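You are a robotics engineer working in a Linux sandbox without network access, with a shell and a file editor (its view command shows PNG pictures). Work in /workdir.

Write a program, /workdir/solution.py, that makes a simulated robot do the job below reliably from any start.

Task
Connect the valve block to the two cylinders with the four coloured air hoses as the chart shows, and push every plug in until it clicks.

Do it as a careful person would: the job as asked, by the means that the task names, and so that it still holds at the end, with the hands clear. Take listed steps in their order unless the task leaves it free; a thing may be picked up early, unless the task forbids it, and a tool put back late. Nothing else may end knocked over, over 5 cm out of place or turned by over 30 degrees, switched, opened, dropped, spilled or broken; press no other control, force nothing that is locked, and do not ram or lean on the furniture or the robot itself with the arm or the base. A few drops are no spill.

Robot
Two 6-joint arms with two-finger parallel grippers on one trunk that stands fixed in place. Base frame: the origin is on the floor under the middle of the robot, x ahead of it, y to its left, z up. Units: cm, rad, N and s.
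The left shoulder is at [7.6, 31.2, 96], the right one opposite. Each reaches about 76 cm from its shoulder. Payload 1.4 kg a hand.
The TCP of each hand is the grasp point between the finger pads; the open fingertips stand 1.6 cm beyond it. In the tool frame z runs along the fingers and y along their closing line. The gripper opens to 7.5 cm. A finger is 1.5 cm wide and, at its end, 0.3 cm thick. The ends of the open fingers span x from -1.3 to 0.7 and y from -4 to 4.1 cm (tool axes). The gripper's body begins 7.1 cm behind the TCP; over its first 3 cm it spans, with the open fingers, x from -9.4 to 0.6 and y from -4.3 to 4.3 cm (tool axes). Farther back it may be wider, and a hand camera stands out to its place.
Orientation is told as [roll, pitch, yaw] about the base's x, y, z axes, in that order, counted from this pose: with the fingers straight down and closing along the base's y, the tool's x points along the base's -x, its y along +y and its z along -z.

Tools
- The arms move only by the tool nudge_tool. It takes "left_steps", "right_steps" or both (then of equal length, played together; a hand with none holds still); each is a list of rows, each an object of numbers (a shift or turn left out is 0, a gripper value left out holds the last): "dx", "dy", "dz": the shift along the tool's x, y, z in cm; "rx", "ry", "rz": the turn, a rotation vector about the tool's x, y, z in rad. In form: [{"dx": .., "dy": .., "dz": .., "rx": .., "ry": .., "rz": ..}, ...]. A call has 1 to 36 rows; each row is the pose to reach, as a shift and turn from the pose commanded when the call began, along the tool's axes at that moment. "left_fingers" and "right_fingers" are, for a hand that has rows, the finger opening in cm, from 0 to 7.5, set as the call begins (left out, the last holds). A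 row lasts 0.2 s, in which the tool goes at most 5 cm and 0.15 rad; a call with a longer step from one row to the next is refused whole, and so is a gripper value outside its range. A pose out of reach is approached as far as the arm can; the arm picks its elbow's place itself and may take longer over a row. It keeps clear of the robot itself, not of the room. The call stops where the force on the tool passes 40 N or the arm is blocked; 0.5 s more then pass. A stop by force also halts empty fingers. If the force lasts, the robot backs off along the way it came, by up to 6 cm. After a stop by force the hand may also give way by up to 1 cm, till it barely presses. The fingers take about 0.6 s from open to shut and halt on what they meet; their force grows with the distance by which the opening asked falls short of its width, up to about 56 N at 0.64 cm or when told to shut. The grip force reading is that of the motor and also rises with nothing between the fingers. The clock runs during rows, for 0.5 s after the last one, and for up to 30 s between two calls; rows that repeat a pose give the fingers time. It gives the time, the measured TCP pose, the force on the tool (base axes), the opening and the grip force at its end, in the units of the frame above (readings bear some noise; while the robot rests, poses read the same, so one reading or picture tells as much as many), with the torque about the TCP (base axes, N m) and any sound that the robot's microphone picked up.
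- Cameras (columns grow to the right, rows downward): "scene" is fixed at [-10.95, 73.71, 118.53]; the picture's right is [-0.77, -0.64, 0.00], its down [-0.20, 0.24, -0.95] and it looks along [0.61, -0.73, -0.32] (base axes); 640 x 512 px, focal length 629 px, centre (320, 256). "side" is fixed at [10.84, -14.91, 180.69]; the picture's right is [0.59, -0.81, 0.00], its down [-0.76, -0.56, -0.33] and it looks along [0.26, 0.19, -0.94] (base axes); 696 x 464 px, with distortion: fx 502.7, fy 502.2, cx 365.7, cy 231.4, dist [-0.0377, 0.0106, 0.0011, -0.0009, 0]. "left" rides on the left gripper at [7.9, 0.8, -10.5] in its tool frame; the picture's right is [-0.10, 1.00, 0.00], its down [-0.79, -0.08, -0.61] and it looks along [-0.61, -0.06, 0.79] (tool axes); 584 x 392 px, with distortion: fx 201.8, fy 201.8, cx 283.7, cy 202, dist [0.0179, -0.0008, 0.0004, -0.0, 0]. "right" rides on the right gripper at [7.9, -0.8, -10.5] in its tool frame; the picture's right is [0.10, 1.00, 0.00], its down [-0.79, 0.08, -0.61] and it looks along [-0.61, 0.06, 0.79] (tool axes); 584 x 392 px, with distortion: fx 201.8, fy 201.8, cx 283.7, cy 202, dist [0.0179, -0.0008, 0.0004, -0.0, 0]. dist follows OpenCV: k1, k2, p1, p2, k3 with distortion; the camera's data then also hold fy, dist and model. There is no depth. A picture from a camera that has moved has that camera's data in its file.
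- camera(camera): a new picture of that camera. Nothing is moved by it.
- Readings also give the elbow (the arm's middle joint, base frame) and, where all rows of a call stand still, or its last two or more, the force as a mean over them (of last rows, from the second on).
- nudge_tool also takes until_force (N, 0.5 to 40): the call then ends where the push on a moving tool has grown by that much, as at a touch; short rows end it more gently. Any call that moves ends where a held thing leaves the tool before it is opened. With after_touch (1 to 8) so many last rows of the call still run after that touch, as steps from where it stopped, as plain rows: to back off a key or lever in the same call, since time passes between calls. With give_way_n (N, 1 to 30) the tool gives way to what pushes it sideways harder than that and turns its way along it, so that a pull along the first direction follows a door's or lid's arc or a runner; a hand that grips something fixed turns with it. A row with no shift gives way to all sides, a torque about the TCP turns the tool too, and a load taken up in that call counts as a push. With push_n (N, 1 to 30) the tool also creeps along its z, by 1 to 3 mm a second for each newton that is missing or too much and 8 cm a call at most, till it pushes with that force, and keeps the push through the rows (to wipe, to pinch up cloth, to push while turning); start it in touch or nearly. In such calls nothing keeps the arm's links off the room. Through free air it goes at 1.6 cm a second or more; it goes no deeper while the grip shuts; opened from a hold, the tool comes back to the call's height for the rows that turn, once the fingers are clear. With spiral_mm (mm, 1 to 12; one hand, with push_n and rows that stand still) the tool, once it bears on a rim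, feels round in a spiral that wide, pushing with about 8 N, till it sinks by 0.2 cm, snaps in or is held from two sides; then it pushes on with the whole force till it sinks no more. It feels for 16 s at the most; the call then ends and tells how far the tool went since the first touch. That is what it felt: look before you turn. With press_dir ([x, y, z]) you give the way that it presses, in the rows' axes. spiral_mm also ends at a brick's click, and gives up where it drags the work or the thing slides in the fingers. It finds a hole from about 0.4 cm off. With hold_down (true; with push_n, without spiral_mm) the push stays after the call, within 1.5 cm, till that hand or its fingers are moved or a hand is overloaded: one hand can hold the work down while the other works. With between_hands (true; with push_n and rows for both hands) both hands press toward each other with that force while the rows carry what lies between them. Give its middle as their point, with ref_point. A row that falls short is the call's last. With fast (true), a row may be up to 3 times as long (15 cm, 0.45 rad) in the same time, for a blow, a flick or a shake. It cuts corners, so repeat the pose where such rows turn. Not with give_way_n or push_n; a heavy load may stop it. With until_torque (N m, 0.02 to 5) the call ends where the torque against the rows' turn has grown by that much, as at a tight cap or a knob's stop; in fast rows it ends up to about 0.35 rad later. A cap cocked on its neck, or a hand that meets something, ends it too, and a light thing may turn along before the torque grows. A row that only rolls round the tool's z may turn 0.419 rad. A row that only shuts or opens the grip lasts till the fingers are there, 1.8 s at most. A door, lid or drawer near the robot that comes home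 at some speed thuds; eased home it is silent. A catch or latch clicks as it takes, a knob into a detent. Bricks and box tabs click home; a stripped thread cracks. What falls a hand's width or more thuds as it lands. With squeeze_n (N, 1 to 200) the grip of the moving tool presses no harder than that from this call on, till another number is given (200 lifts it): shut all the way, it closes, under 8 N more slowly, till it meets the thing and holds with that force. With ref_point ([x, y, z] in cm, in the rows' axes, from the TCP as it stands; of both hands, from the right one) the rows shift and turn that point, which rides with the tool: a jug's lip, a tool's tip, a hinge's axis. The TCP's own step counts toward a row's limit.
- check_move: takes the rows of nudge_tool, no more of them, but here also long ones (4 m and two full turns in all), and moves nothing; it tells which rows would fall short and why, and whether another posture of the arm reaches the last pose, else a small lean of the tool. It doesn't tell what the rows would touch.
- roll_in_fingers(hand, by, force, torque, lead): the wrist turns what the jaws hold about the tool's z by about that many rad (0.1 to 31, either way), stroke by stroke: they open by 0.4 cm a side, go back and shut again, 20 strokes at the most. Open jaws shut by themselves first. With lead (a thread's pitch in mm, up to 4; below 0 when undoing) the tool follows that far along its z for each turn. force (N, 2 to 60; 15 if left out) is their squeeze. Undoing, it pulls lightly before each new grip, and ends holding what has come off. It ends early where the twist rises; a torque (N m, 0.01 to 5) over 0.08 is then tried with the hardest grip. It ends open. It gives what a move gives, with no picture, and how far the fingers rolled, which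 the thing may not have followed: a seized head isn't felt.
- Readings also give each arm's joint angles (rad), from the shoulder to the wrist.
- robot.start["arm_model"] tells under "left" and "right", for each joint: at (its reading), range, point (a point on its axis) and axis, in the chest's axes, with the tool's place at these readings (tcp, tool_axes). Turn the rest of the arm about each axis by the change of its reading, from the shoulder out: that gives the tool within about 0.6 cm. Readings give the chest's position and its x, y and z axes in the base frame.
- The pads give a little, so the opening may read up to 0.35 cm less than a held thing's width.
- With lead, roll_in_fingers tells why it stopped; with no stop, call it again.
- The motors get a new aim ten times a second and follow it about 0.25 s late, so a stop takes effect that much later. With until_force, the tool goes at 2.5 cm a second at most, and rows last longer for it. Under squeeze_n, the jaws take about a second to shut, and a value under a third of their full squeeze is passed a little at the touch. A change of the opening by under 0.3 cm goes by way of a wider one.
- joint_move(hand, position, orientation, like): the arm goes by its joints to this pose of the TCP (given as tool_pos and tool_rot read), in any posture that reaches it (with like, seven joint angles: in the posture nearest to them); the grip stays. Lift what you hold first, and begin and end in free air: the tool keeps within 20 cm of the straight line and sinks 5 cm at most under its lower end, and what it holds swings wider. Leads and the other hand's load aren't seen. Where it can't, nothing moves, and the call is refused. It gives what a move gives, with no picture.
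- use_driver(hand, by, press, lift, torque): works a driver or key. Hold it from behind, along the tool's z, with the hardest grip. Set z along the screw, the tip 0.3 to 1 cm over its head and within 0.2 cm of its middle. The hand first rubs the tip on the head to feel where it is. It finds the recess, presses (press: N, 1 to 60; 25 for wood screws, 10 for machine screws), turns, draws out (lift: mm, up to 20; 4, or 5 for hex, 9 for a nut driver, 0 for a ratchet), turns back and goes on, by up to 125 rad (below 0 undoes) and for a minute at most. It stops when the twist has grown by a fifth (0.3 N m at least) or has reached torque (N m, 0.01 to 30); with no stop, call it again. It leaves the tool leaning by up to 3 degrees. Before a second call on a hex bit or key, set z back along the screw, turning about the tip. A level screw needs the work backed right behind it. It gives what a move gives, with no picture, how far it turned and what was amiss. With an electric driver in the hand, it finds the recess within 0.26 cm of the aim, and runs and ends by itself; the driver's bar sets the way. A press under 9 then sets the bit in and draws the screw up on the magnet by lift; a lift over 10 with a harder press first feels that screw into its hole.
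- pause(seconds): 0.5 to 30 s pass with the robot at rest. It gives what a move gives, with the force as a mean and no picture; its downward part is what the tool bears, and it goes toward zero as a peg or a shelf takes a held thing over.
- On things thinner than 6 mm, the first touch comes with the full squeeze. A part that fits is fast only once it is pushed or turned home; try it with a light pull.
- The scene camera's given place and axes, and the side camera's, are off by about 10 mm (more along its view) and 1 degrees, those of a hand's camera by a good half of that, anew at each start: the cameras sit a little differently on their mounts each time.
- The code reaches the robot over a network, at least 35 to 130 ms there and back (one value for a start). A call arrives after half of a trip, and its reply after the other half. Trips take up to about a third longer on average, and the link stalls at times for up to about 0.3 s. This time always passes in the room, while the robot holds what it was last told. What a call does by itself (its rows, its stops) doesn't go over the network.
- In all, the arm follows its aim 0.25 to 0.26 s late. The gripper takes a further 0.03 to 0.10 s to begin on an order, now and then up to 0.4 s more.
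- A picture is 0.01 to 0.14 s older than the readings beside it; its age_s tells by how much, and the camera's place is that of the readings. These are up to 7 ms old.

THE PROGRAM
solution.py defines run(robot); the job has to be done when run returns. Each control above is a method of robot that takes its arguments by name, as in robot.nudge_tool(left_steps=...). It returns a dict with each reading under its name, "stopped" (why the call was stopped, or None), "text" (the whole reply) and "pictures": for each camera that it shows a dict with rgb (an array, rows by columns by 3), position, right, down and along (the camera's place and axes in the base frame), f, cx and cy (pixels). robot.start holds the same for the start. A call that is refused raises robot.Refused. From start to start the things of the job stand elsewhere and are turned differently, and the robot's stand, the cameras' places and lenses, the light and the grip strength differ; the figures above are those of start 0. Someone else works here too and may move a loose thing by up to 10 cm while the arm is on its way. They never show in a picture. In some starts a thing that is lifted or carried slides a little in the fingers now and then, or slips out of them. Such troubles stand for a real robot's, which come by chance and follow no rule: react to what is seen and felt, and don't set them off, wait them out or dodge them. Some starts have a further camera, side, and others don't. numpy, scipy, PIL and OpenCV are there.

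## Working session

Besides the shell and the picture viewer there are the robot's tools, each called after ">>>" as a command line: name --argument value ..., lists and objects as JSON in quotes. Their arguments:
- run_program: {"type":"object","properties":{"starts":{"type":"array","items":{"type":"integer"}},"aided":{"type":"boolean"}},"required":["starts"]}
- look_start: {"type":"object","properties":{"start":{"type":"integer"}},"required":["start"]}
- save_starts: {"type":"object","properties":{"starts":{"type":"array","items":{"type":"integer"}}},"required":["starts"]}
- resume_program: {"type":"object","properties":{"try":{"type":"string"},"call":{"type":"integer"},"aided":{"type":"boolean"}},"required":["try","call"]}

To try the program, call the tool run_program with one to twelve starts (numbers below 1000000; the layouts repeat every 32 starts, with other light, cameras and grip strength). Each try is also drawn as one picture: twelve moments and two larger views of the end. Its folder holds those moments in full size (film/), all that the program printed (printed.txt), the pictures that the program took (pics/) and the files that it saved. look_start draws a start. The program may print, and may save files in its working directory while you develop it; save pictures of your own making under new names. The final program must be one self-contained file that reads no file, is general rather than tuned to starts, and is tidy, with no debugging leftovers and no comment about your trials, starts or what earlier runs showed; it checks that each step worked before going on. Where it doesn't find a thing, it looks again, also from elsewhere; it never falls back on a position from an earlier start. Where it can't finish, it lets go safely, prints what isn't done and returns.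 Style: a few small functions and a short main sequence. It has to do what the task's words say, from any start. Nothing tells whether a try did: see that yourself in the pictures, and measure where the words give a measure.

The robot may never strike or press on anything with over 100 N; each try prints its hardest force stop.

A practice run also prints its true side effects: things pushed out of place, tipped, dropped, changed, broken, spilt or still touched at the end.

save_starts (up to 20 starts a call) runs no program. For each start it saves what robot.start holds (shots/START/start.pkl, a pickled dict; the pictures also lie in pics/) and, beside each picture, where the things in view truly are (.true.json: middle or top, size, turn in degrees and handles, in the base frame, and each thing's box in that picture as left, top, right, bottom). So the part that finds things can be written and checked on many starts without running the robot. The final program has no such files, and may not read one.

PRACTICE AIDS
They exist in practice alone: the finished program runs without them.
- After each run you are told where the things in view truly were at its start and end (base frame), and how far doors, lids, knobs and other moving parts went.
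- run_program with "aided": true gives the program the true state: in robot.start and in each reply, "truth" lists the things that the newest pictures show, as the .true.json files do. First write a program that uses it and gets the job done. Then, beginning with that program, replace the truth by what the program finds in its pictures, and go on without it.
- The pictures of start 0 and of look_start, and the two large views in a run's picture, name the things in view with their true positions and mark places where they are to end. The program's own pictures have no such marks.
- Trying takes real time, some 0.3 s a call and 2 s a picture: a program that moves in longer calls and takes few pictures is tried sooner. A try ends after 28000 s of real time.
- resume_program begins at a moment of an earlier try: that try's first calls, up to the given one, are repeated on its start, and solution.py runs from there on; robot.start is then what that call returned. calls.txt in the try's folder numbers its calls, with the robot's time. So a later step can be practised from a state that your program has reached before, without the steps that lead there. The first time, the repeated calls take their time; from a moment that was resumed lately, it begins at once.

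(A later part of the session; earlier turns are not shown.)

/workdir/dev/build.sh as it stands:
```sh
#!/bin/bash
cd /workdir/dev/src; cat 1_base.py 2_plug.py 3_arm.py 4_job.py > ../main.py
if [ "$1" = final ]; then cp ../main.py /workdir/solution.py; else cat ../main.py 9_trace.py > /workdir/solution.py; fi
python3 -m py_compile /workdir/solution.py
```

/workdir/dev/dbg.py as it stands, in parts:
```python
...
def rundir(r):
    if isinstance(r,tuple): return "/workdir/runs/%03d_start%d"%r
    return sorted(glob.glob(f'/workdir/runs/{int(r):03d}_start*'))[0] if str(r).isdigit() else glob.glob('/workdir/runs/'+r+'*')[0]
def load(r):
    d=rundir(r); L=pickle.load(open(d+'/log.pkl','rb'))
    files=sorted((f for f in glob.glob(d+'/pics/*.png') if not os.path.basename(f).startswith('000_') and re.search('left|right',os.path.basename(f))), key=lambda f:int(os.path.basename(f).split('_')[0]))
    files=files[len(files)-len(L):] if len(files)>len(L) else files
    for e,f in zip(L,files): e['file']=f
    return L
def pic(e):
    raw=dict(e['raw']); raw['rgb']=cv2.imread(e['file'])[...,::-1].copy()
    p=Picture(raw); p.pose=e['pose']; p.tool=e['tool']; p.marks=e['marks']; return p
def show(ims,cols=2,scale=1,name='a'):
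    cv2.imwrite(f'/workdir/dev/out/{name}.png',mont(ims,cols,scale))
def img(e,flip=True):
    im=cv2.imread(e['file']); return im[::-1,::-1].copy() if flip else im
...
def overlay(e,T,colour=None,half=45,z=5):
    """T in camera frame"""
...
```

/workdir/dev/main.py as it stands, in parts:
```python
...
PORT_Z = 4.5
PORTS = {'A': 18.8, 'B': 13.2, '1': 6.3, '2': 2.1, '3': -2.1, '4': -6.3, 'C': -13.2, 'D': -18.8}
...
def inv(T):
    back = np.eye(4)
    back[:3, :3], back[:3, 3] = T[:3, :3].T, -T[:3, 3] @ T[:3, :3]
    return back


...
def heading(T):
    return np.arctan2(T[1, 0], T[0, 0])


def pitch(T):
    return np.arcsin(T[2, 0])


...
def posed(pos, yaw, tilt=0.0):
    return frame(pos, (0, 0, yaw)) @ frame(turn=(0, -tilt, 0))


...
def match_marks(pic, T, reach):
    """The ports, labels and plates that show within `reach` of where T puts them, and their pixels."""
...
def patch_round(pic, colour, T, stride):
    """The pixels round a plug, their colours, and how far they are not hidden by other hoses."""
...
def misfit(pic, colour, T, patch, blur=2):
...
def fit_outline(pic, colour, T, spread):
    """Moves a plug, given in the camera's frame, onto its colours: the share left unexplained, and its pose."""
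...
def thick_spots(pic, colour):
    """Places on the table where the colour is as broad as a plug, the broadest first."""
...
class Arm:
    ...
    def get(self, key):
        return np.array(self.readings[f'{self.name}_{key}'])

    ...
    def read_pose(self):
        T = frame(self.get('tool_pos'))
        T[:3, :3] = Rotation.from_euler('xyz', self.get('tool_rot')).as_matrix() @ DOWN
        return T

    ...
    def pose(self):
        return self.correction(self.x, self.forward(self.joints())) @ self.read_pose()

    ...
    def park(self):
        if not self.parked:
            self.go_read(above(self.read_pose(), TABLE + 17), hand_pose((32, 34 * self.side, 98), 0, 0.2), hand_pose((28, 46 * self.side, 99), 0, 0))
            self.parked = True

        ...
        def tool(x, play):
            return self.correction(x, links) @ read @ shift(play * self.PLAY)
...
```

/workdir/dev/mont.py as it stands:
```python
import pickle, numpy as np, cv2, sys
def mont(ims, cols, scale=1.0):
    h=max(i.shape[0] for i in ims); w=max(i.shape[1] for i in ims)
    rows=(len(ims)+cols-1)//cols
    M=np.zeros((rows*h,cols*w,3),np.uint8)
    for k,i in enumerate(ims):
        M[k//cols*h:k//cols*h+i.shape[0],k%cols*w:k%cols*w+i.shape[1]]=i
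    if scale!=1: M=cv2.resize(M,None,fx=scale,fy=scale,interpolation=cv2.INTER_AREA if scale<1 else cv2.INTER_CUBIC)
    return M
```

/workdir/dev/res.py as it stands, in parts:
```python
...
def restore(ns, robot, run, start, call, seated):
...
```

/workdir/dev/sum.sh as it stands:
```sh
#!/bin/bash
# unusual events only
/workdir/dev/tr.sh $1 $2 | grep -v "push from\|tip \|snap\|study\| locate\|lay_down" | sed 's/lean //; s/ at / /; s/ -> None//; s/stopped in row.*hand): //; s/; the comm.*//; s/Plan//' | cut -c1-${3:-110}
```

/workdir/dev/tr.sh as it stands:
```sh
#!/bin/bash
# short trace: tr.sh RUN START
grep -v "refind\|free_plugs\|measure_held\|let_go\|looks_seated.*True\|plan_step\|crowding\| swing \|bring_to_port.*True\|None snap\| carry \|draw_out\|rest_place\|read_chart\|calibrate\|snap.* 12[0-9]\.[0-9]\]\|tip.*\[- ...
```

View /workdir/dev/out/a.png

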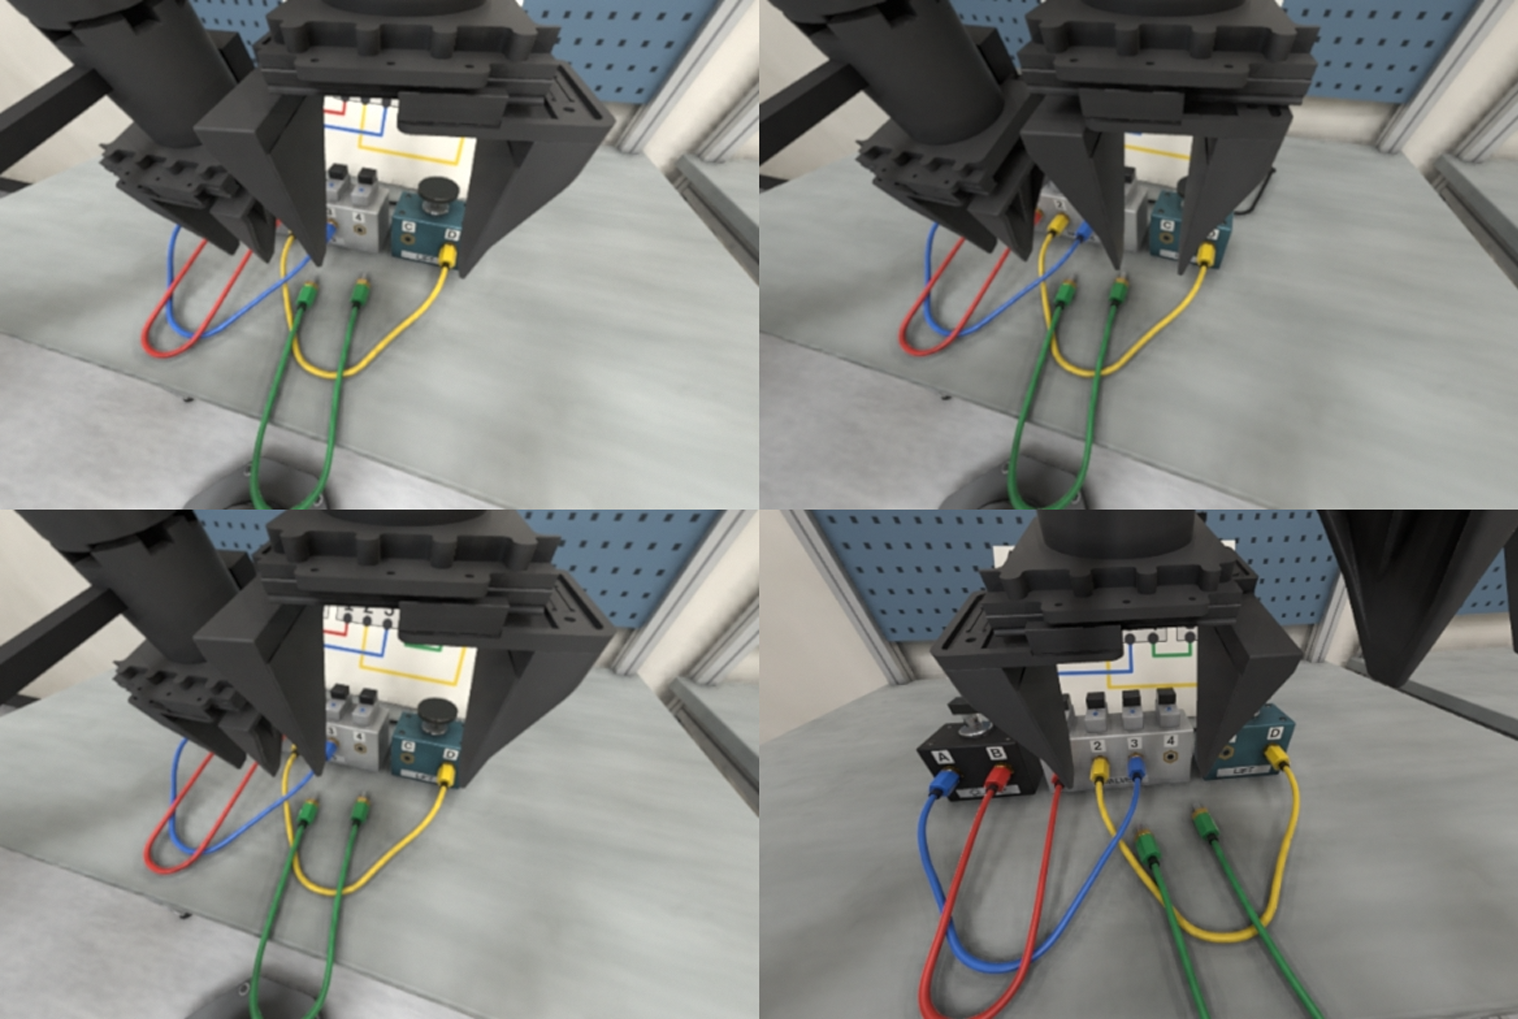

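```bash
cd /workdir; sed -n 236,250p runs/033_start58/calls.txt; cat dev/res.py dev/res.sh; cat dev/t.py; cat > dev/q.py <<'E'
from dbg import *
d=rundir((33,58))
show([cv2.imread(d+'/film/'+f) for f in ('07_379s.png','08_522s.png')],2,1)
E
cd dev; python3 q.py
```

```text
236 370.7 s nudge_tool
237 372.9 s nudge_tool
238 379.2 s nudge_tool
239 383.8 s nudge_tool
240 386.8 s nudge_tool
241 390.3 s nudge_tool
242 391.9 s nudge_tool
243 393.4 s nudge_tool
244 395.1 s nudge_tool
245 395.9 s nudge_tool
246 398.1 s nudge_tool
247 398.1 s camera
248 400.2 s nudge_tool
249 400.3 s camera
250 401.4 s nudge_tool
"""state of an earlier try, for resume_program"""
import pickle
def restore(ns, robot, run, start, call, seated):
    class R:
        def __getattr__(s, n): return getattr(robot, n)
    r = R(); r.start = pickle.load(open(f'/workdir/shots/{start}/start.pkl', 'rb'))
    job = ns['Job'](r); job.wiring = {'red': ['1','B'], 'yellow': ['2','D'], 'blue': ['3','A'], 'green': ['4','C']}; job.seated = list(seated)
    L = [e for e in pickle.load(open('/workdir/runs/%03d_start%d/log.pkl' % (run, start), 'rb')) if e['n'] <= call]
    job.arms[0].readings.update(robot.nudge_tool(left_steps=[{}]))
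    for a in job.arms:
        e = [e for e in L if e['arm'] == a.name][-1]
        a.x, a.root, a.aim, a.parked = e['x'], a.root * 0 + 0.05 * ns['np'].diag(ns['np'].minimum(a.SPREAD, 1)), a.read_pose(), True
        if e is L[-1]: a.held, a.parked = e['held'], False
    return job
#!/bin/bash
cd /workdir/dev; ./build.sh; cat main.py t.py src/9_trace.py > /workdir/solution.py
import sys; sys.path.insert(0, '/workdir/dev'); import res
def run(robot):
    job = res.restore(globals(), robot, 31, 17, 107, '2D')
    arm = job.arms[1]; NOW['colour'] = 'blue'
    measure_held(arm, 'blue', True)
    plug = arm.pose() @ arm.held
    deliver(job, 'blue', Plan(arm, plug, grip_for(0.65), '3'))
    connect(job, 'blue'); print(job.seated)
```

View /workdir/dev/out/a.png

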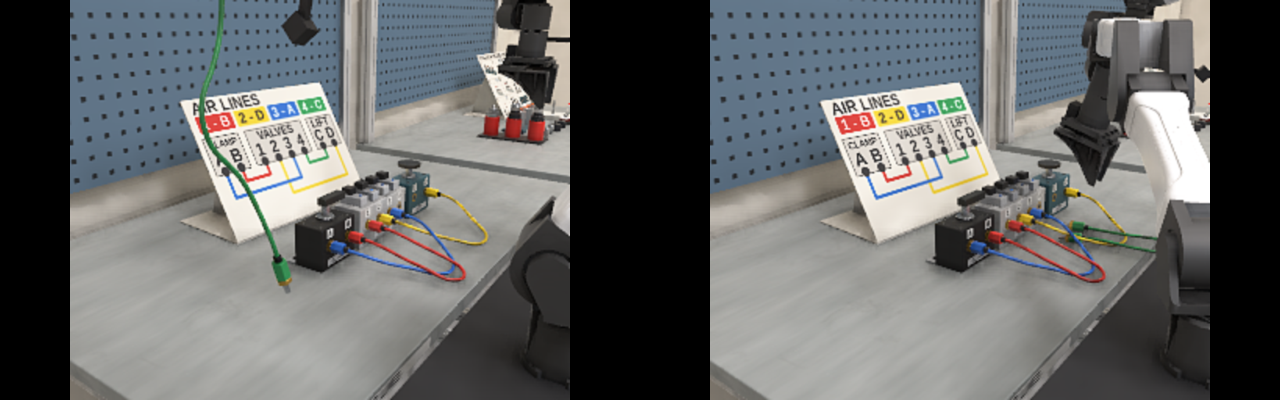

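```bash
cd /workdir; ls shots | tr '\n' ' '; cat > dev/t.py <<'E'
import sys; sys.path.insert(0, '/workdir/dev'); import res
def run(robot):
    job = res.restore(globals(), robot, 33, 58, 244, '2D3A1B')
    arm = job.arms[0]; arm.parked = False
    print(arm.readings['text'])
    f = robot.nudge_tool
    class R:
        def nudge_tool(s, **k):
            print(len(k['left_steps']), [np.round(list(r.values()), 2).tolist() for r in k['left_steps'][:3]])
            r = f(**k); print(r['text']); return r
    arm.robot = R()
    arm.park()
    print(arm.read_pose())
E
dev/res.sh
```

```text
0 1 10 11 12 13 14 15 16 17 18 19 2 20 21 22 23 24 25 26 27 28 29 3 30 31 32 33 34 35 36 37 38 39 4 5 6 7 8 9 
```

>>> save_starts --starts '[58,55]'

```text
shots/58: start.pkl, pics/000_scene.true.json, pics/000_right.true.json, pics/000_left.true.json, pics/000_side.true.json
shots/55: start.pkl, pics/000_scene.true.json, pics/000_right.true.json, pics/000_left.true.json, pics/000_side.true.json
```

>>> resume_program --try "033_start58" --call 244 --aided true

```text
start 58: the program ran to its end; ended at 397 s after 2 calls; force stops 0; side effects: none; picture: runs/035_start58/film.png
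truly, at the start (base frame, cm): red air hose middle [46.6, -54.5, 74.4]; red plug middle [56.6, -47.5, 74.9], turned 21.0 degrees; red plug middle [58.8, -53.3, 74.9], turned 21.0 degrees; yellow air hose middle [57.4, 19.2, 74.4]; yellow plug middle [69.6, 19.3, 74.9], turned -14.0 degrees; yellow plug middle [68.1, 13.3, 74.9], turned -12.0 degrees; blue air hose middle [44.1, -41.4, 74.4]; blue plug middle [54.9, -35.7, 74.9], turned 12.0 degrees; blue plug middle [56.3, -41.7, 74.9], turned 16.0 degrees; green air hose middle [45.5, 33.3, 74.4]; green plug middle [57.7, 32.0, 74.9], turned -21.0 degrees; green plug middle [55.6, 26.2, 74.9], turned -19.0 degrees
truly, at the end (base frame, cm): red air hose middle [35.2, -2.3, 76.5]; red plug middle [46.9, 1.2, 78.5], turned 31.0 degrees; red plug middle [46.9, -5.7, 78.5], turned 23.0 degrees; yellow air hose middle [36.3, -20.2, 76.2]; yellow plug middle [46.9, -9.9, 78.5], turned 28.0 degrees; yellow plug middle [46.9, -30.8, 78.5], turned -14.0 degrees; blue air hose middle [36.3, -3.6, 76.6]; blue plug middle [46.9, 6.8, 78.5], turned -80.0 degrees; blue plug middle [46.9, -14.1, 78.5], turned 27.0 degrees; green air hose middle [27.9, -19.8, 75.0]; green plug middle [38.5, -14.4, 75.0], turned -169.0 degrees; green plug middle [40.7, -20.8, 74.9], turned -173.0 degrees; air line chart middle [76.5, -13.0, 87.3], turned -94.0 degrees
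time: 396.0
left_tool_pos: [34.31, -14.82, 87.69]
left_tool_rot: [-0.012, -0.314, -0.031]
left_force: [-0.2, 0.2, -0.2]
left_mean force: [0.03, 0.27, -0.27]
left_ft_torque: [0.01, 0.01, 0.0]
left_grip_width: 3.11
left_grasp_force: 0.0
left_joint angles: [1.021, 1.199, 0.0, 0.351, 1.407, 1.826, 0.963]
left_elbow: [19.68, 7.17, 105.47]
right_tool_pos: [28.42, -45.72, 99.18]
right_tool_rot: [-0.002, 0.002, 0.003]
right_force: [0.3, 0.9, -0.2]
right_mean force: [-0.39, 0.17, -0.11]
right_ft_torque: [-0.04, -0.02, -0.02]
right_grip_width: 7.45
right_grasp_force: 0.0
right_joint angles: [-0.529, 0.148, 0.0, 1.62, 1.375, 1.573, -0.532]
right_elbow: [11.16, -32.95, 121.99]
left joints allow a turn about the tool's z of: [0.0, -1.047]
chest position: [0.02, 0.01, 96.0]
chest axes: [[1.0, 0.0, 0.0], [0.0, 1.0, 0.0], [0.0, 0.0, 1.0]]
20 [[-1.02, -0.04, -3.15, 0.0, 0.0, 0.0], [-0.92, 3.2, -3.71, -0.0, 0.01, -0.0], [-0.83, 6.45, -4.27, -0.0, 0.02, -0.0]]
time: 396.7
left_tool_pos: [34.34, -14.84, 88.47]
left_tool_rot: [-0.02, -0.319, -0.03]
left_force: [-1.0, 0.4, 0.3]
left_ft_torque: [-0.02, -0.03, -0.01]
left_grip_width: 3.11
left_grasp_force: 0.1
left_joint angles: [1.021, 1.203, 0.0, 0.311, 1.433, 1.826, 0.963]
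left_elbow: [19.98, 6.88, 105.54]
left hand out of reach, approached as far as the arm can: row 1 (row 1: the arm can't take that pose from this posture; short by 2.9 cm and 0.0 rad)
right_tool_pos: [28.42, -45.72, 99.18]
right_tool_rot: [-0.002, 0.002, 0.003]
right_force: [0.1, 0.1, 0.1]
right_ft_torque: [0.01, -0.04, -0.01]
right_grip_width: 7.45
right_grasp_force: 0.1
right_joint angles: [-0.529, 0.148, 0.0, 1.62, 1.375, 1.573, -0.532]
right_elbow: [11.16, -32.95, 121.99]
left joints allow a turn about the tool's z of: [0.0, -1.047]
chest position: [0.02, 0.01, 96.0]
chest axes: [[1.0, 0.0, 0.0], [0.0, 1.0, 0.0], [0.0, 0.0, 1.0]]
[[ -0.95   0.04   0.31  34.34]
 [  0.03   1.    -0.03 -14.84]
 [ -0.31  -0.02  -0.95  88.47]
 [  0.     0.     0.     1.  ]]
real 2 cpu 1
```

```bash
cd /workdir; dev/sum.sh 33 55 | head -100; grep -l "pop" runs/03[013]*/trace.txt
```

```text
 48    80  take  yellow (L <6.7 17.8 0.90 y-102 p0> 0.45 -7.9,0.0 None) -> True 
 57   103  take  yellow (L <6.9 17.2 0.90 y-102 p0> 0.60 -7.1,0.0 None) -> True 
 66   123  take  yellow (L <8.1 17.2 0.90 y-96 p0> 0.60 -7.3,0.0 None) -> True 
 76   145  take  yellow (L <8.6 19.9 0.90 y-96 p0> 0.45 -6.6,0.0 None) -> True 
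 86   169  take  yellow (L <9.1 21.7 0.90 y-96 p0> 0.30 -6.8,0.0 None) -> True 
 97   191  take  yellow (L <16.7 26.1 0.90 y12 p0> 0.55 -3.5,0.0 None) -> False 
105   206  take  yellow (L <11.2 17.4 0.90 y-72 p0> 0.60 -4.2,0.0 None) -> True 
125   243  take  yellow (L <-5.3 28.3 0.99 y-81 p-3> 0.65 -0.5,0.0 2) -> True 
143   282  plug_in  yellow L 2 -> True 
159   308  take  yellow (R <-4.4 -5.4 1.01 y-35 p3> 0.65 -0.5,0.0 D) -> False 
172   328  take  yellow (R <-4.3 -5.4 0.99 y-35 p4> 0.65 -0.5,0.0 D) -> False 
183   341  take  yellow (R <-4.2 -5.4 1.03 y-32 p3> 0.55 -0.4,-0.2 None) -> True 
201   374  take  yellow (R <-4.0 -5.0 1.00 y-25 p2> 0.75 -0.5,0.0 D) -> False 
213   388  take  yellow (R <-3.1 -5.7 0.91 y-29 p0> 0.85 -0.7,0.0 D) -> True 
220   399  plug_in  yellow R D -> False 
237   424  take  yellow (R <-9.2 -8.5 0.90 y38 p-1> 0.65 -0.5,0.0 D) -> False 
243   432  take  yellow (R <-9.5 -7.4 1.88 y-168 p14> 0.30 turn True 0.3,-0.0 None) -> False 
249   440  take  yellow (R <-10.2 -7.6 2.86 y-162 p23> 0.45 turn True 0.4,-0.0 None) -> False 
262   455   take  red (R <18.0 -39.7 0.91 y-4 p-1> 0.60 -0.5,0.0 None) -> True 
270   475  set_aside  red [  8.49 -29.67] 
282   488  take  blue (R <9.8 -32.0 0.87 y28 p0> 0.65 -0.5,0.0 3) -> True 
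301   533  plug_in  blue R 3 -> True 
316   554  take  blue (L <-6.0 8.6 0.88 y27 p-1> 0.65 -0.5,0.0 A) -> True 
328   576  plug_in  blue L A -> True 
343   595  take  red (R <-4.1 -48.3 0.89 y18 p1> 0.65 -0.5,0.0 1) -> True 
360   632  plug_in  red R 1 -> True 
375   654  take  red (L <-4.3 15.4 0.91 y18 p0> 0.65 -0.5,0.0 B) -> True 
387   674  plug_in  red L B -> True 
401   692  take  green (L <1.3 46.6 0.96 y-29 p4> 0.65 -0.5,0.0 4) -> True 
418   731  plug_in  green L 4 -> True 
433   753  take  green (R <-6.2 -13.3 0.94 y-22 p-1> 0.65 -0.5,0.0 C) -> True 
437   760  plug_in  green R C -> False 
453   779  take  green (R <-3.2 -10.8 0.94 y-1 p-4> 0.75 -0.5,0.0 C) -> True 
465   800  plug_in  green R C -> True 
470   809 inspect  
476   818  take  yellow (L <-9.2 -7.7 2.00 y-159 p6> 0.20 0.0,0.0 None) -> False 
482   824  take  yellow (L <-9.3 -7.6 2.19 y-158 p3> 0.20 0.0,0.0 None) -> False 
488   830  take  yellow (L <-9.2 -7.6 2.00 y-158 p2> 0.00 -0.1,-0.0 None) -> False 
501   848  take  yellow (L <-9.1 -7.7 1.74 y-158 p2> 0.11 -0.1,-0.1 None) -> False 
516   863  take  yellow (R <-8.8 -8.5 1.45 y45 p-1> 0.65 -0.5,0.0 D) -> False 
520   869    !! ['take'] the arm was blocked (forearm on the other arm)
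525   873  take  yellow (L <-8.8 -8.8 1.46 y167 p-2> 0.18 0.0,0.0 None) -> False 
539   896  take  yellow (R <-8.7 -8.7 1.00 y43 p-4> 0.65 -0.5,0.0 D) -> False 
550   916  take  yellow (L <-10.6 -8.5 3.53 y-117 p-18> 0.45 -0.4,0.0 None) -> False 
556   921  take  yellow (L <-8.8 -7.9 2.37 y-147 p8> 0.23 -0.2,-0.2 None) -> False 
565   938  take  yellow (R <-10.9 -7.8 3.13 y59 p3> 0.65 -0.5,0.0 D) -> False 
571   948  take  yellow (R <-10.5 -8.6 2.69 y-155 p22> 0.45 turn True 0.4,-0.0 None) -> False 
577   956  take  yellow (R <-10.3 -8.6 2.52 y-151 p22> 0.45 turn True 0.4,-0.0 None) -> False 
584   971  take  yellow (L <-10.7 -8.5 3.34 y-121 p-12> 0.30 -0.3,0.0 None) -> False 
597   989  take  yellow (L <-9.3 -8.5 1.15 y-150 p0> 0.20 0.0,0.0 None) -> False 
612  1004  take  yellow (R <-8.8 -9.1 1.15 y46 p-12> 0.58 -0.7,0.0 D) -> False 
618  1011  take  yellow (R <-9.2 -9.5 1.95 y144 p-2> 0.00 -0.1,0.0 None) -> False 
621  1014  looks_seated pic178/4 red 1 -> False 
621  1014  looks_seated pic178/4 red B -> False 
621  1014  looks_seated pic178/4 yellow 2 -> False 
621  1014  looks_seated pic178/4 blue A -> False 
623  1020 inspect  
632  1037  take  yellow (R <-9.4 -8.8 2.11 y-162 p21> 0.60 turn True 0.5,-0.0 None) -> False 
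638  1045  take  yellow (R <-9.7 -8.8 2.51 y-162 p20> 0.45 turn True 0.4,-0.0 None) -> False 
648  1056  take  yellow (R <-9.6 -8.8 2.37 y-162 p22> 0.52 turn True 0.4,0.2 None) -> False 
654  1066  take  yellow (R <-9.5 -8.8 2.28 y-164 p21> 0.52 turn True 0.4,0.2 None) -> False 
667  1084  take  yellow (R <-9.3 -8.6 1.99 y-162 p19> 0.75 turn True 0.5,-0.0 None) -> False 
673  1092  take  yellow (R <-9.4 -8.7 2.23 y-162 p22> 0.39 turn True 0.3,-0.2 None) -> False 
679  1100  take  yellow (R <-9.5 -8.7 2.32 y-163 p20> 0.39 turn True 0.3,-0.2 None) -> False 
692  1118  take  yellow (R <-9.6 -8.8 2.48 y-164 p20> 0.64 turn True 0.5,-0.3 None) -> False 
698  1133  take  yellow (R <-10.8 -7.8 0.90 y84 p0> 0.30 -3.7,0.0 None) -> True 
715  1159  take  yellow (R <-9.2 -10.8 0.89 y14 p-0> 0.65 -0.5,0.0 D) -> True 
727  1182  plug_in  yellow R D -> True 
732  1191 inspect  
runs/031_start17/trace.txt
runs/033_start58/trace.txt
```

```bash
cd /workdir; awk '$1>=150 && $1<=250' runs/033_start55/trace.txt | cut -c1-170 | grep -v "free_plugs\|crowding\|study\|plan_step" | head -70; cat > dev/q.py <<'E'
from dbg import *
L=load((33,55))
def at(n): return min(L,key=lambda e:abs(e['n']-n))
show([img(at(n))[60:340,120:470] for n in (148,156,215,228,234,239,472,512,690)],3,1.3)
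E
cd dev; python3 q.py
```

```text
150   296   refind pic38/12 yellow <-4.4 -5.4 1.01 y-35 p3> 1 -> <-4.6 -5.3 1.07 y-34 p1> 
152   297   refind pic39/8 yellow <-4.6 -5.3 1.07 y-34 p1> 1 -> <-6.3 -4.1 2.09 y-32 p-7> 
154   299   refind pic40/8 yellow <-6.3 -4.1 2.09 y-32 p-7> 0 -> <-6.3 -4.2 2.01 y-32 p-7> 
159   308   let_go right -> None 
159   308  take  yellow Plan(right <-4.4 -5.4 1.01 y-35 p3> lean 0.65 turn False at -0.5,0.0 D) -> False 
161   310  locate  yellow -> [pic41/20 [<-4.3 -5.4 0.99 y-35 p4>]] 
163   314   refind pic42/14 yellow <-4.3 -5.4 0.99 y-35 p4> 1 -> <-4.4 -5.3 1.01 y-33 p1> 
165   316   refind pic43/9 yellow <-4.4 -5.3 1.01 y-33 p1> 1 -> <-6.3 -4.2 2.04 y-30 p-7> 
167   317   refind pic44/8 yellow <-6.3 -4.2 2.04 y-30 p-7> 0 -> <-6.5 -4.3 2.06 y-30 p-7> 
172   328   let_go right -> None 
172   328  take  yellow Plan(right <-4.3 -5.4 0.99 y-35 p4> lean 0.65 turn False at -0.5,0.0 D) -> False 
174   331  locate  yellow -> [pic45/20 [<-4.2 -5.4 1.03 y-32 p3>]] 
176   334   refind pic46/21 yellow <-4.2 -5.4 1.03 y-32 p3> 1 -> <-4.1 -5.3 0.94 y-30 p0> 
178   336   refind pic47/20 yellow <-4.1 -5.3 0.94 y-30 p0> 1 -> <-4.1 -5.3 0.92 y-31 p1> 
180   337   refind pic48/15 yellow <-4.1 -5.3 0.92 y-31 p0> 0 -> <-4.1 -5.3 0.92 y-31 p-0> 
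183   341  take  yellow Plan(right <-4.2 -5.4 1.03 y-32 p3> lean 0.55 turn False at -0.4,-0.2 None) -> True 
184   344  draw_out  Plan(right <-4.2 -5.4 1.03 y-32 p3> lean 0.55 turn False at -0.4,-0.2 None) -> None 
184   344   rest_place  yellow right <-0.4 -0.2 0.70 y-157 p-34> None -> <-7.4 -11.1 1.10 y0 p0> 
185   346   carry right <-7.8 -11.2 6.00 y-157 p-34> -> None 
186   348  lay_down  yellow right <-0.4 -0.2 0.70 y-157 p-34> None -> None 
188   356  let_go right -> None 
190   358  locate  yellow -> [pic49/18 [<-4.0 -5.0 1.00 y-25 p2>]] 
192   362   refind pic50/18 yellow <-4.0 -5.0 1.00 y-25 p2> 1 -> <-5.0 -4.6 1.55 y-23 p-4> 
194   364   refind pic51/15 yellow <-5.0 -4.6 1.55 y-23 p-4> 1 -> <-5.7 -4.4 1.78 y-22 p-5> 
196   365   refind pic52/14 yellow <-5.7 -4.4 1.78 y-22 p-5> 0 -> <-5.3 -4.6 1.47 y-22 p-5> 
201   374   let_go right -> None 
201   374  take  yellow Plan(right <-4.0 -5.0 1.00 y-25 p2> lean 0.75 turn False at -0.5,0.0 D) -> False 
203   377  locate  yellow -> [pic53/20 [<-3.1 -5.7 0.91 y-29 p0>]] 
205   381   refind pic54/14 yellow <-3.1 -5.7 0.91 y-29 p0> 1 -> <-3.1 -5.7 0.90 y-28 p0> 
207   382   refind pic55/13 yellow <-3.1 -5.7 0.90 y-28 p0> 1 -> <-3.9 -5.3 1.06 y-26 p4> 
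209   384   refind pic56/12 yellow <-3.9 -5.3 1.06 y-26 p0> 0 -> <-4.2 -5.2 1.23 y-26 p-0> 
213   388   measure_held right yellow True -> pic57/12 held [ 0.95  0.02 -1.  ] pitch -11.3 w 1.9
213   388  take  yellow Plan(right <-3.1 -5.7 0.91 y-29 p0> lean 0.85 turn False at -0.7,0.0 D) -> True 
214   391  draw_out  Plan(right <-3.1 -5.7 0.91 y-29 p0> lean 0.85 turn False at -0.7,0.0 D) -> None 
215   394   carry right <-9.0 -18.8 6.29 y-180 p-49> -> None 
215   394  bring_to_port  yellow right D -> True 
217   396    measure_held right yellow -> pic58/12 held [ 2.18  0.1  -1.31] pitch -11.5 w 1.9
217   396   tip_in_port right yellow D -> [-2.   -1.57  0.02]  TRUE (43.0,-22.5,78.6 t89) (46.8,-0.1,78.5 t90)
220   399    measure_held right yellow -> None held [ 2.18  0.1  -1.31] pitch -11.5 w 1.9
220   399   tip_in_port right yellow D -> None  TRUE (43.3,-21.3,78.8 t89) (46.8,0.0,78.5 t90)
220   399  plug_in  yellow right D -> False 
220   399   rest_place  yellow right <-0.7 0.0 0.70 y180 p-49> None -> <-7.4 -11.1 1.10 y0 p0> 
221   402   carry right <-8.1 -11.1 6.00 y180 p-49> -> None 
222   403  lay_down  yellow right <-0.7 0.0 0.70 y180 p-49> None -> None 
224   406  let_go right -> None 
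226   409  locate  yellow -> [pic60/19 [<-9.2 -8.5 0.90 y38 p-1>]] 
228   412   refind pic61/19 yellow <-9.2 -8.5 0.90 y38 p-1> 1 -> <-9.4 -8.7 1.17 y39 p-0> 
230   414   refind pic62/17 yellow <-9.4 -8.7 1.17 y39 p-0> 1 -> <-9.8 -9.1 1.34 y39 p-2> 
232   415   refind pic63/13 yellow <-9.8 -9.1 1.34 y39 p0> 0 -> <-10.4 -9.6 1.42 y39 p0> 
237   424   let_go right -> None 
237   424  take  yellow Plan(right <-9.2 -8.5 0.90 y38 p-1> lean 0.65 turn False at -0.5,0.0 D) -> False 
239   426  locate  yellow -> [pic64/15 [<-9.5 -7.4 1.88 y-168 p14>]] 
241   429   refind pic65/18 yellow <-9.5 -7.4 1.88 y-168 p14> 1 -> <-10.8 -7.8 5.95 y-167 p50> 
243   432   let_go right -> None 
243   432  take  yellow Plan(right <-9.5 -7.4 1.88 y-168 p14> lean 0.30 turn True at 0.3,-0.0 None) -> False 
245   433  locate  yellow -> [pic66/12 [<-10.2 -7.6 2.86 y-162 p23>]] 
247   437   refind pic67/17 yellow <-10.2 -7.6 2.86 y-162 p23> 1 -> <-10.9 -8.0 5.89 y-158 p44> 
249   440   let_go right -> None 
249   440  take  yellow Plan(right <-10.2 -7.6 2.86 y-162 p23> lean 0.45 turn True at 0.4,-0.0 None) -> False 
249   440 connect  yellow -> None 
```

View /workdir/dev/out/a.png

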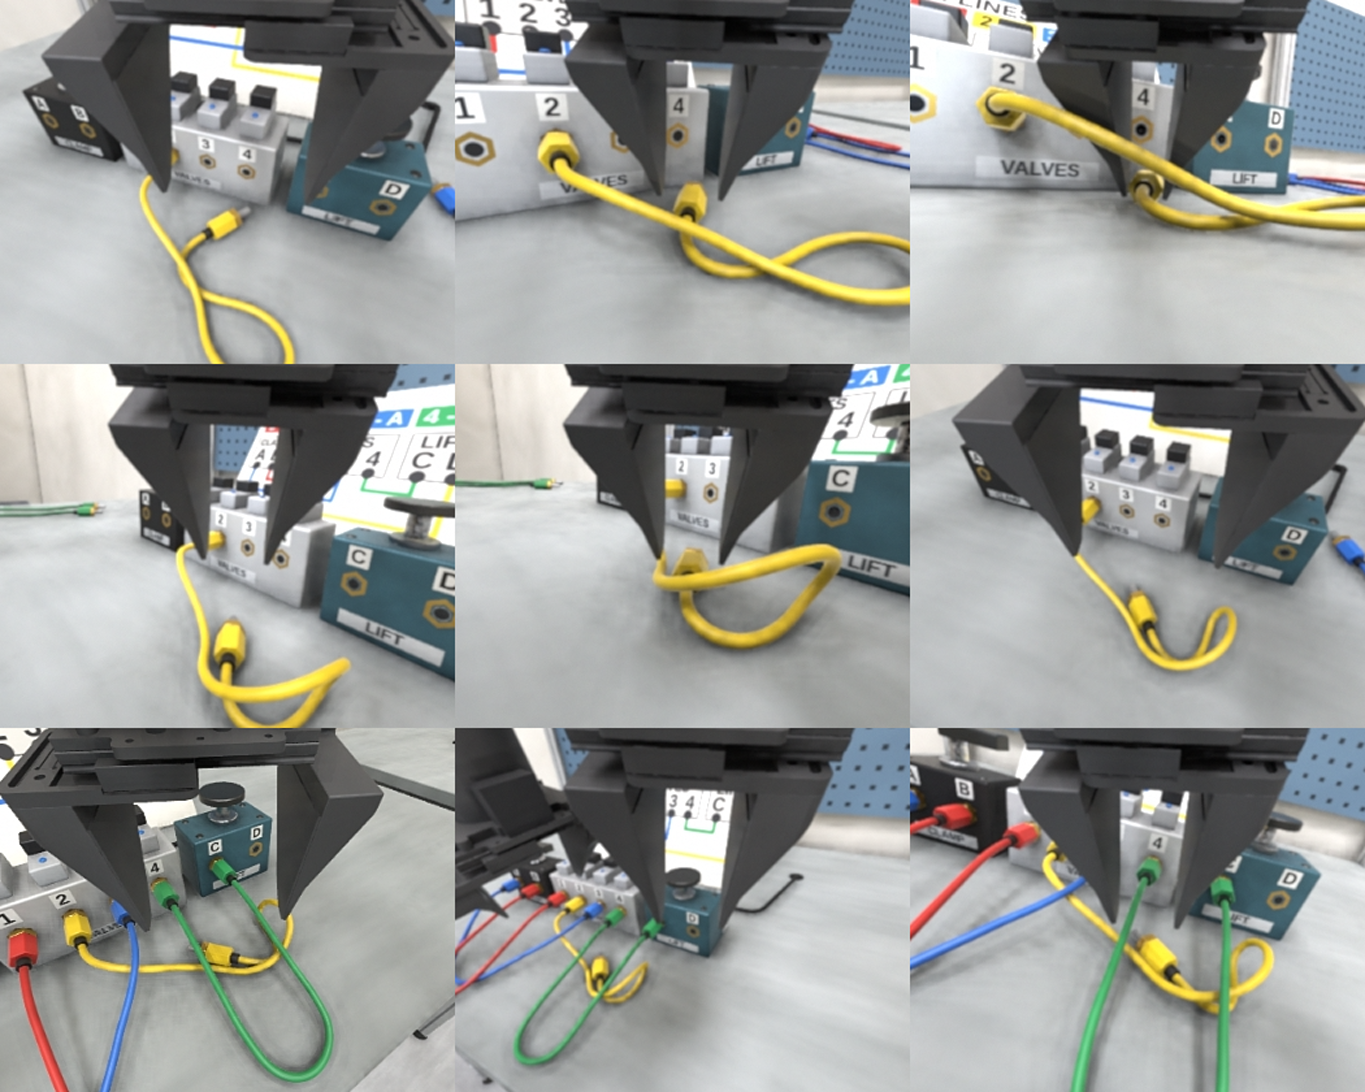

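```bash
cd /workdir/dev; cat > q.py <<'E'
from dbg import *
from collections import Counter
C=Counter()
W={'1':'red','B':'red','2':'yellow','D':'yellow','3':'blue','A':'blue','4':'green','C':'green'}
for d in sorted(glob.glob('/workdir/runs/03[13]_start*')):
    r=tuple(map(int,re.findall(r'(\d+)_start(\d+)',d)[0]))
    if r in ((31,17),(33,58)): continue
    L=load(r); when={}
    for l in open(d+'/trace.txt'):
        m=re.match(r'\s*(\d+)\s+\d+\s+plug_in\s+\w+ \w+ (\w) -> True',l)
        if m: when[m[2]]=int(m[1])
    for e in L:
        if e['marks']>=7 and (e['stack'][-1:]==['study'] or e['stack'][-1:]==['inspect']):
            p=pic(e); marks=match_marks(p,inv(p.pose),0.5)[0]
            for port,y in PORTS.items():
                if abs(p.tool[1,3]-y)>12: continue
                m=any(np.allclose(k,(0,y,PORT_Z)) for k in marks)
                C[(when.get(port,1e9)<=e['n'],m,e['stack'][-1])]+=1
print(sorted(C.items()))
E
time python3 q.py
```

```text
[((False, False, 'study'), 33), ((False, True, 'study'), 254), ((True, False, 'inspect'), 102), ((True, False, 'study'), 246)]
real	0m10.443s
user	0m10.358s
sys	0m0.124s
```

```bash
cd /workdir/dev; cat > bench4.py <<'E'
from dbg import *
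from multiprocessing import Pool
def P(s):
    x,y,z,a,p=map(float,re.findall(r'-?[\d.]+',s)); return posed((x,y,z),np.radians(a),np.radians(p))
def work(d):
    r=tuple(map(int,re.findall(r'(\d+)_start(\d+)',d)[0])); L=load(r); out=[]; cur=[]
    for l in open(d+'/trace.txt'):
        m=re.search(r'refind pic(\d+)/\d+ (\w+) (<.*?>) (\d) -> (.*)',l)
        if m: cur.append((int(m[1]),m[2],P(m[3]),int(m[4]),None if 'None' in m[5] else P(m[5])))
        m=re.search(r' take .*-> (True|False)',l)
        if m:
            if cur: out.append(dict(run=r,ok=m[1]=='True',steps=cur,looks=[L[c[0]] for c in cur]))
            cur=[]
    for o in out:
        o['err']=[]
        for (k,colour,plug,turning,res),e in zip(o['steps'],o['looks']):
            p=pic(e); err,T=fit_outline(p,colour,inv(p.pose)@plug,np.r_[1,1,0.7,turning*np.array([0.2,0.15,0.3])])
            o['err'].append((err,(p.pose@T)[:3,3]-plug[:3,3]))
    return out
if __name__=='__main__':
    ds=sorted(glob.glob('/workdir/runs/03[013]_start*'))
    with Pool(2) as pool: R=sum(pool.map(work,ds),[])
    pickle.dump(R,open('out/bench4.pkl','wb')); print(len(R))
E
time OMP_NUM_THREADS=1 python3 bench4.py
```

```text
397
real	1m35.548s
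user	3m6.281s
sys	0m1.050s
```

```bash
cd /workdir/dev; cat > q.py <<'E'
from dbg import *
R=pickle.load(open('out/bench4.pkl','rb'))
for k in range(3):
    E=np.array([(o['err'][k][0],np.linalg.norm(o['err'][k][1]),o['err'][k][1][2]) for o in R if o['ok'] and len(o['err'])==3])
    print(k,len(E),'err',np.percentile(E[:,0],[50,90,97,100]),'move',np.percentile(E[:,1],[50,90,97,100]),'dz',np.percentile(E[:,2],[0,3,50,97,100]))
for i,o in enumerate(R):
    if o['run'] in ((33,58),(30,8)): continue
    if len(o['err'])==3 and (not o['ok'] or max(np.linalg.norm(m) for _,m in o['err'][1:])>0.5):
        print(i,o['run'],o['steps'][0][0],o['steps'][0][1],o['ok'],' | '.join(f"{e:.2f} d{np.linalg.norm(m):.1f} z{m[2]:+.1f}" for e,m in o['err']))
E
python3 q.py
```

```text
0 334 err [0.07 0.1  0.14 0.32] move [0.14 0.36 0.59 1.2 ] dz [-0.29 -0.08  0.02  0.25  0.96]
1 334 err [0.14 0.18 0.2  0.61] move [0.12 0.28 0.39 1.04] dz [-0.32 -0.16  0.    0.13  0.26]
2 334 err [0.2  0.23 0.28 0.54] move [0.16 0.29 0.38 0.71] dz [-0.36 -0.14 -0.04  0.12  0.33]
17 (30, 12) 35 blue False 0.20 d0.2 z-0.1 | 0.20 d0.3 z-0.0 | 0.27 d0.1 z-0.1
18 (30, 12) 39 blue False 0.16 d0.2 z-0.1 | 0.19 d0.5 z-0.0 | 0.25 d0.1 z-0.1
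69 (30, 18) 97 green True 0.08 d0.3 z+0.1 | 0.19 d0.2 z-0.2 | 0.28 d0.5 z-0.0
74 (30, 2) 35 yellow True 0.05 d0.3 z-0.1 | 0.11 d0.1 z+0.1 | 0.31 d0.6 z+0.3
91 (30, 28) 77 green True 0.07 d0.6 z+0.4 | 0.13 d0.2 z-0.1 | 0.37 d0.6 z-0.4
164 (31, 13) 78 green True 0.06 d0.7 z+0.3 | 0.19 d0.6 z-0.3 | 0.25 d0.2 z-0.1
166 (31, 15) 18 yellow False 0.05 d0.2 z+0.1 | 0.06 d0.1 z-0.0 | 0.07 d0.2 z+0.0
167 (31, 15) 22 yellow False 0.06 d0.1 z+0.1 | 0.08 d0.4 z+0.1 | 0.09 d0.1 z-0.0
183 (31, 17) 80 green True 0.06 d0.7 z+0.2 | 0.16 d0.6 z-0.3 | 0.23 d0.3 z-0.1
185 (31, 17) 102 yellow False 0.12 d0.1 z+0.0 | 0.16 d0.1 z+0.0 | 0.20 d0.1 z-0.1
187 (31, 17) 113 yellow False 0.15 d1.3 z+1.1 | 0.28 d0.5 z+0.5 | 0.35 d0.2 z-0.1
228 (31, 4) 69 green True 0.07 d0.5 z+0.3 | 0.15 d0.5 z-0.3 | 0.21 d0.2 z-0.1
276 (33, 48) 82 green True 0.06 d0.6 z+0.4 | 0.15 d0.5 z-0.3 | 0.23 d0.3 z-0.1
286 (33, 55) 28 yellow True 0.14 d0.8 z+0.6 | 0.14 d0.5 z-0.3 | 0.17 d0.3 z+0.1
287 (33, 55) 38 yellow False 0.15 d0.2 z+0.1 | 0.64 d2.4 z+1.0 | 0.56 d0.1 z-0.1
288 (33, 55) 42 yellow False 0.16 d0.1 z+0.0 | 0.61 d2.5 z+1.0 | 0.54 d0.4 z+0.1
290 (33, 55) 50 yellow False 0.40 d1.2 z+0.6 | 0.49 d0.7 z+0.2 | 0.61 d0.6 z-0.3
291 (33, 55) 54 yellow True 0.25 d0.0 z-0.0 | 0.61 d1.0 z+0.2 | 0.54 d0.2 z+0.1
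292 (33, 55) 61 yellow False 0.13 d0.6 z+0.4 | 0.45 d0.5 z+0.2 | 0.61 d0.7 z+0.1
301 (33, 55) 118 green True 0.16 d0.2 z+0.1 | 0.18 d0.4 z-0.2 | 0.37 d0.7 z-0.1
306 (33, 55) 139 yellow False 0.23 d1.0 z+0.9 | 0.55 d0.3 z-0.1 | 0.39 d1.6 z-1.4
307 (33, 55) 143 yellow False 0.32 d3.6 z+1.9 | 0.31 d1.9 z+1.2 | 0.32 d1.0 z+0.7
309 (33, 55) 150 yellow False 0.20 d0.7 z+0.5 | 0.18 d0.5 z-0.4 | 0.65 d2.6 z+0.8
310 (33, 55) 154 yellow False 0.58 d1.1 z+0.6 | 0.64 d1.8 z+0.9 | 0.70 d0.8 z+0.2
316 (33, 55) 169 yellow False 0.24 d0.8 z+0.7 | 0.24 d2.1 z+1.6 | 0.30 d0.8 z+0.5
317 (33, 55) 173 yellow False 0.35 d3.5 z+2.4 | 0.30 d1.7 z+1.1 | 0.32 d0.8 z-0.6
321 (33, 55) 186 yellow False 0.27 d4.3 z+3.6 | 0.45 d1.2 z+0.3 | 0.50 d1.8 z-1.7
323 (33, 55) 192 yellow False 0.28 d3.1 z+2.5 | 0.25 d2.1 z+1.9 | 0.22 d0.7 z-0.1
326 (33, 55) 200 yellow False 0.23 d3.1 z+2.4 | 0.28 d0.6 z+0.3 | 0.28 d1.9 z-1.8
327 (33, 55) 205 yellow True 0.15 d0.3 z+0.2 | 0.28 d0.7 z+0.3 | 0.27 d0.5 z-0.3
334 (33, 56) 69 green True 0.07 d0.6 z+0.3 | 0.18 d0.6 z-0.3 | 0.20 d0.3 z-0.1
```

```bash
cd /workdir/dev; cat > q.py <<'E'
from dbg import *
L=load((33,55)); ims=[]
for k,e in enumerate(L):
    if e['stack'][-1:]==['study'] and (225<e['n']<250 or 470<e['n']<700):
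        p=pic(e)
        for spot in thick_spots(p,'yellow'):
            if np.hypot(spot[0]+9,spot[1]+8.5)>3: continue
            guesses=[inv(p.pose)@posed(spot,yaw) for yaw in np.radians(np.arange(0,360,20))]
            patch=patch_round(p,'yellow',guesses[0],1)
            best=np.argmin([(misfit(p,'yellow',g,patch)**2).sum() for g in guesses])
            s=''
            for j in (best,best-9):
                err,T=fit_outline(p,'yellow',guesses[j],np.array([1,1,0.5,0.1,0.06,0.4])); B=p.pose@T
                s+=f' | {err:.2f} {B[:3,3]} y{np.degrees(heading(B)):.0f} p{np.degrees(pitch(B)):.0f}'
                if k in (64,138): ims+=overlay(e,T,'yellow',30,4)
            print(k,s)
show(ims[:12],4)
E
python3 q.py; cat ev.py | head -40; cat ev2.py
```

```text
60  | 0.09 [-9.17 -8.5   0.9 ] y38 p-1 | 0.19 [-8.78 -8.19  1.07] y-143 p10
64  | 0.27 [-9.47 -7.43  1.88] y-168 p14 | 0.37 [-10.06  -7.34   1.52] y-2 p11
66  | 0.40 [-9.84 -7.6   1.66] y25 p-2 | 0.28 [-10.2   -7.61   2.86] y-162 p23
132  | 0.25 [-10.17  -7.65   2.98] y47 p-3 | 0.20 [-9.24 -7.66  2.  ] y-159 p6
134  | 0.25 [-10.04  -7.66   2.94] y46 p-3 | 0.20 [-9.27 -7.57  2.19] y-158 p3
136  | 0.25 [-9.9  -7.73  2.72] y47 p-1 | 0.21 [-9.18 -7.63  2.  ] y-158 p2
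138  | 0.23 [-10.95  -6.95   4.49] y60 p10 | 0.21 [-9.05 -7.74  1.74] y-158 p2
138  | 0.29 [-9.89 -7.75  1.58] y-23 p0 | 0.29 [-8.86 -8.33  0.93] y174 p5
142  | 0.16 [-8.79 -8.46  1.45] y45 p-1 | 0.16 [-8.34 -8.21  1.27] y-143 p3
146  | 0.28 [-8.84 -8.76  1.46] y167 p-2 | 0.35 [-9.71 -9.45  1.63] y24 p4
146  | 0.32 [-9.75 -8.98  1.84] y-19 p6 | 0.33 [-10.47 -10.85   3.46] y-154 p6
149  | 0.18 [-8.74 -8.66  1.  ] y43 p-4 | 0.25 [-9.36 -8.43  2.18] y-165 p21
153  | 0.23 [-10.94  -8.96   3.5 ] y60 p-2 | 0.22 [-10.6   -8.48   3.53] y-117 p-18
157  | 0.23 [-9.07 -8.18  2.59] y54 p1 | 0.22 [-8.82 -7.89  2.37] y-147 p8
159  | 0.30 [-9.3  -7.59  3.31] y58 p-3 | 0.30 [-9.02 -7.52  2.79] y-135 p9
160  | 0.16 [-10.87  -7.81   3.13] y59 p3 | 0.19 [-10.6   -7.32   3.21] y-130 p2
162  | 0.27 [-10.45  -8.59   2.69] y-155 p22 | 0.40 [-10.41  -8.77   2.06] y38 p-2
164  | 0.25 [-10.28  -8.57   2.52] y-151 p22 | 0.38 [-10.58  -8.86   2.35] y42 p0
166  | 0.23 [-10.99  -8.97   3.21] y59 p-5 | 0.22 [-10.73  -8.5    3.34] y-121 p-12
168  | 0.26 [-9.79 -8.55  1.41] y36 p5 | 0.22 [-9.34 -8.49  1.15] y-150 p0
172  | 0.18 [-8.77 -9.05  1.15] y46 p-12 | 0.23 [-8.33 -8.48  1.47] y-142 p9
176  | 0.30 [-9.22 -9.53  1.95] y144 p-2 | 0.30 [-9.44 -8.72  1.38] y-30 p6
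176  | 0.33 [-9.67 -8.94  1.51] y-10 p8 | 0.30 [-9.56 -9.69  2.29] y-162 p7
180  | 0.23 [-9.36 -8.75  2.11] y-162 p21 | 0.39 [-9.24 -8.81  1.25] y28 p-0
180  | 0.39 [-9.89 -8.71  1.66] y-0 p12 | 0.26 [-9.6  -8.85  2.35] y-161 p19
183  | 0.26 [-9.67 -8.82  2.51] y-162 p20 | 0.38 [-9.42 -8.87  1.57] y30 p2
185  | 0.24 [-9.6  -8.78  2.37] y-162 p22 | 0.37 [-10.3   -9.26   2.82] y32 p-5
189  | 0.38 [-9.78 -9.04  2.12] y31 p-0 | 0.24 [-9.5  -8.77  2.28] y-164 p21
191  | 0.24 [-9.3  -8.63  1.99] y-162 p19 | 0.39 [-9.66 -8.93  1.91] y30 p-1
195  | 0.37 [-9.68 -8.97  1.99] y31 p0 | 0.24 [-9.44 -8.71  2.23] y-162 p22
197  | 0.24 [-9.52 -8.74  2.32] y-163 p20 | 0.39 [-9.62 -8.92  1.89] y30 p-1
199  | 0.26 [-9.64 -8.83  2.48] y-164 p20 | 0.38 [-10.64  -9.42   3.48] y32 p-6
203  | 0.25 [-9.57 -8.74  2.37] y-164 p22 | 0.37 [-10.27  -9.18   2.9 ] y32 p-4
from dbg import *
import main, importlib, time
from multiprocessing import Pool
cases=pickle.load(open('out/cases.pkl','rb'))
def guess(c): g=c['guess']; return posed(g[:3],np.radians(g[3]),np.radians(g[4]))
def score(c,W):
    d=c['centre']-apply(W,(0.7,0,0)); d=spin((0,0,heading(W))).T@d
    return np.r_[-d, abs(np.degrees(np.arcsin(W[2,0])))-abs(90-c['tilt'])]
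def report(name,sel,R):
    R=np.array(R); tilted=np.array([abs(90-c['tilt'])>8 or c['centre'][2]>1.3 for c in sel])
    for lab,m in (('flat',~tilted),('tilt',tilted)):
        r=R[m]; print(f"{name:10s}{lab} n={m.sum():3d} err50/90/99 {np.percentile(r[:,0],[50,90,99])} >.5:{(r[:,0]>.5).sum()} >.3:{(r[:,0]>.3).sum()} mean {r[:,1:].mean(0)} sd {r[:,1:].std(0)} bad {(np.linalg.norm(r[:,1:4],axis=1)>.9).sum()}")
def run_all(f,sel):
    with Pool(2) as p: return p.map(f,sel,chunksize=8)
from dbg import *
import main, sys
from multiprocessing import Pool
cases=pickle.load(open('out/cases2.pkl','rb'))
def one(c):
    p=pic(c['e']); out=[]
    fits=[main.fit_spot(p,c['colour'],s) for s in main.thick_spots(p,c['colour'])]
    for t in c['free']:
        near=[(err,np.linalg.norm((apply(T,(0.7,0,0))-t)[:2]), (t-T[:3,3])[:2]@T[:2,0]) for err,T in fits if np.linalg.norm((T[:3,3]-t)[:2])<2.2]
        out.append((c['run'],c['k'],c['colour'])+(min(near) if near else (9,9,0)))
    false=[err for err,T in fits if all(np.linalg.norm(np.cross(t-T[:3,3],unit(T[:3,3]-p.pose[:3,3])))>2.2 for t in c['all'])]
    return out,[(c['run'],c['k'],c['colour'],round(f,2)) for f in false if f<0.5]
def evaluate(name):
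    with Pool(2) as P: R=P.map(one,cases,chunksize=4)
    rows=sum((r[0] for r in R),[]); false=sum((r[1] for r in R),[])
    A=np.array([r[3:] for r in rows])
    print(name,len(rows),'nospot',(A[:,0]==9).sum(),'err>.3',((A[:,0]>.3)&(A[:,0]<9)).sum(),'accepted bad',((A[:,0]<.3)&(A[:,1]>.9)).sum(),'err pct',np.percentile(A[A[:,0]<9,0],[50,90,95]),'false',false)
    pickle.dump(rows,open(f'out/rows_{name}.pkl','wb'))
    return rows
```

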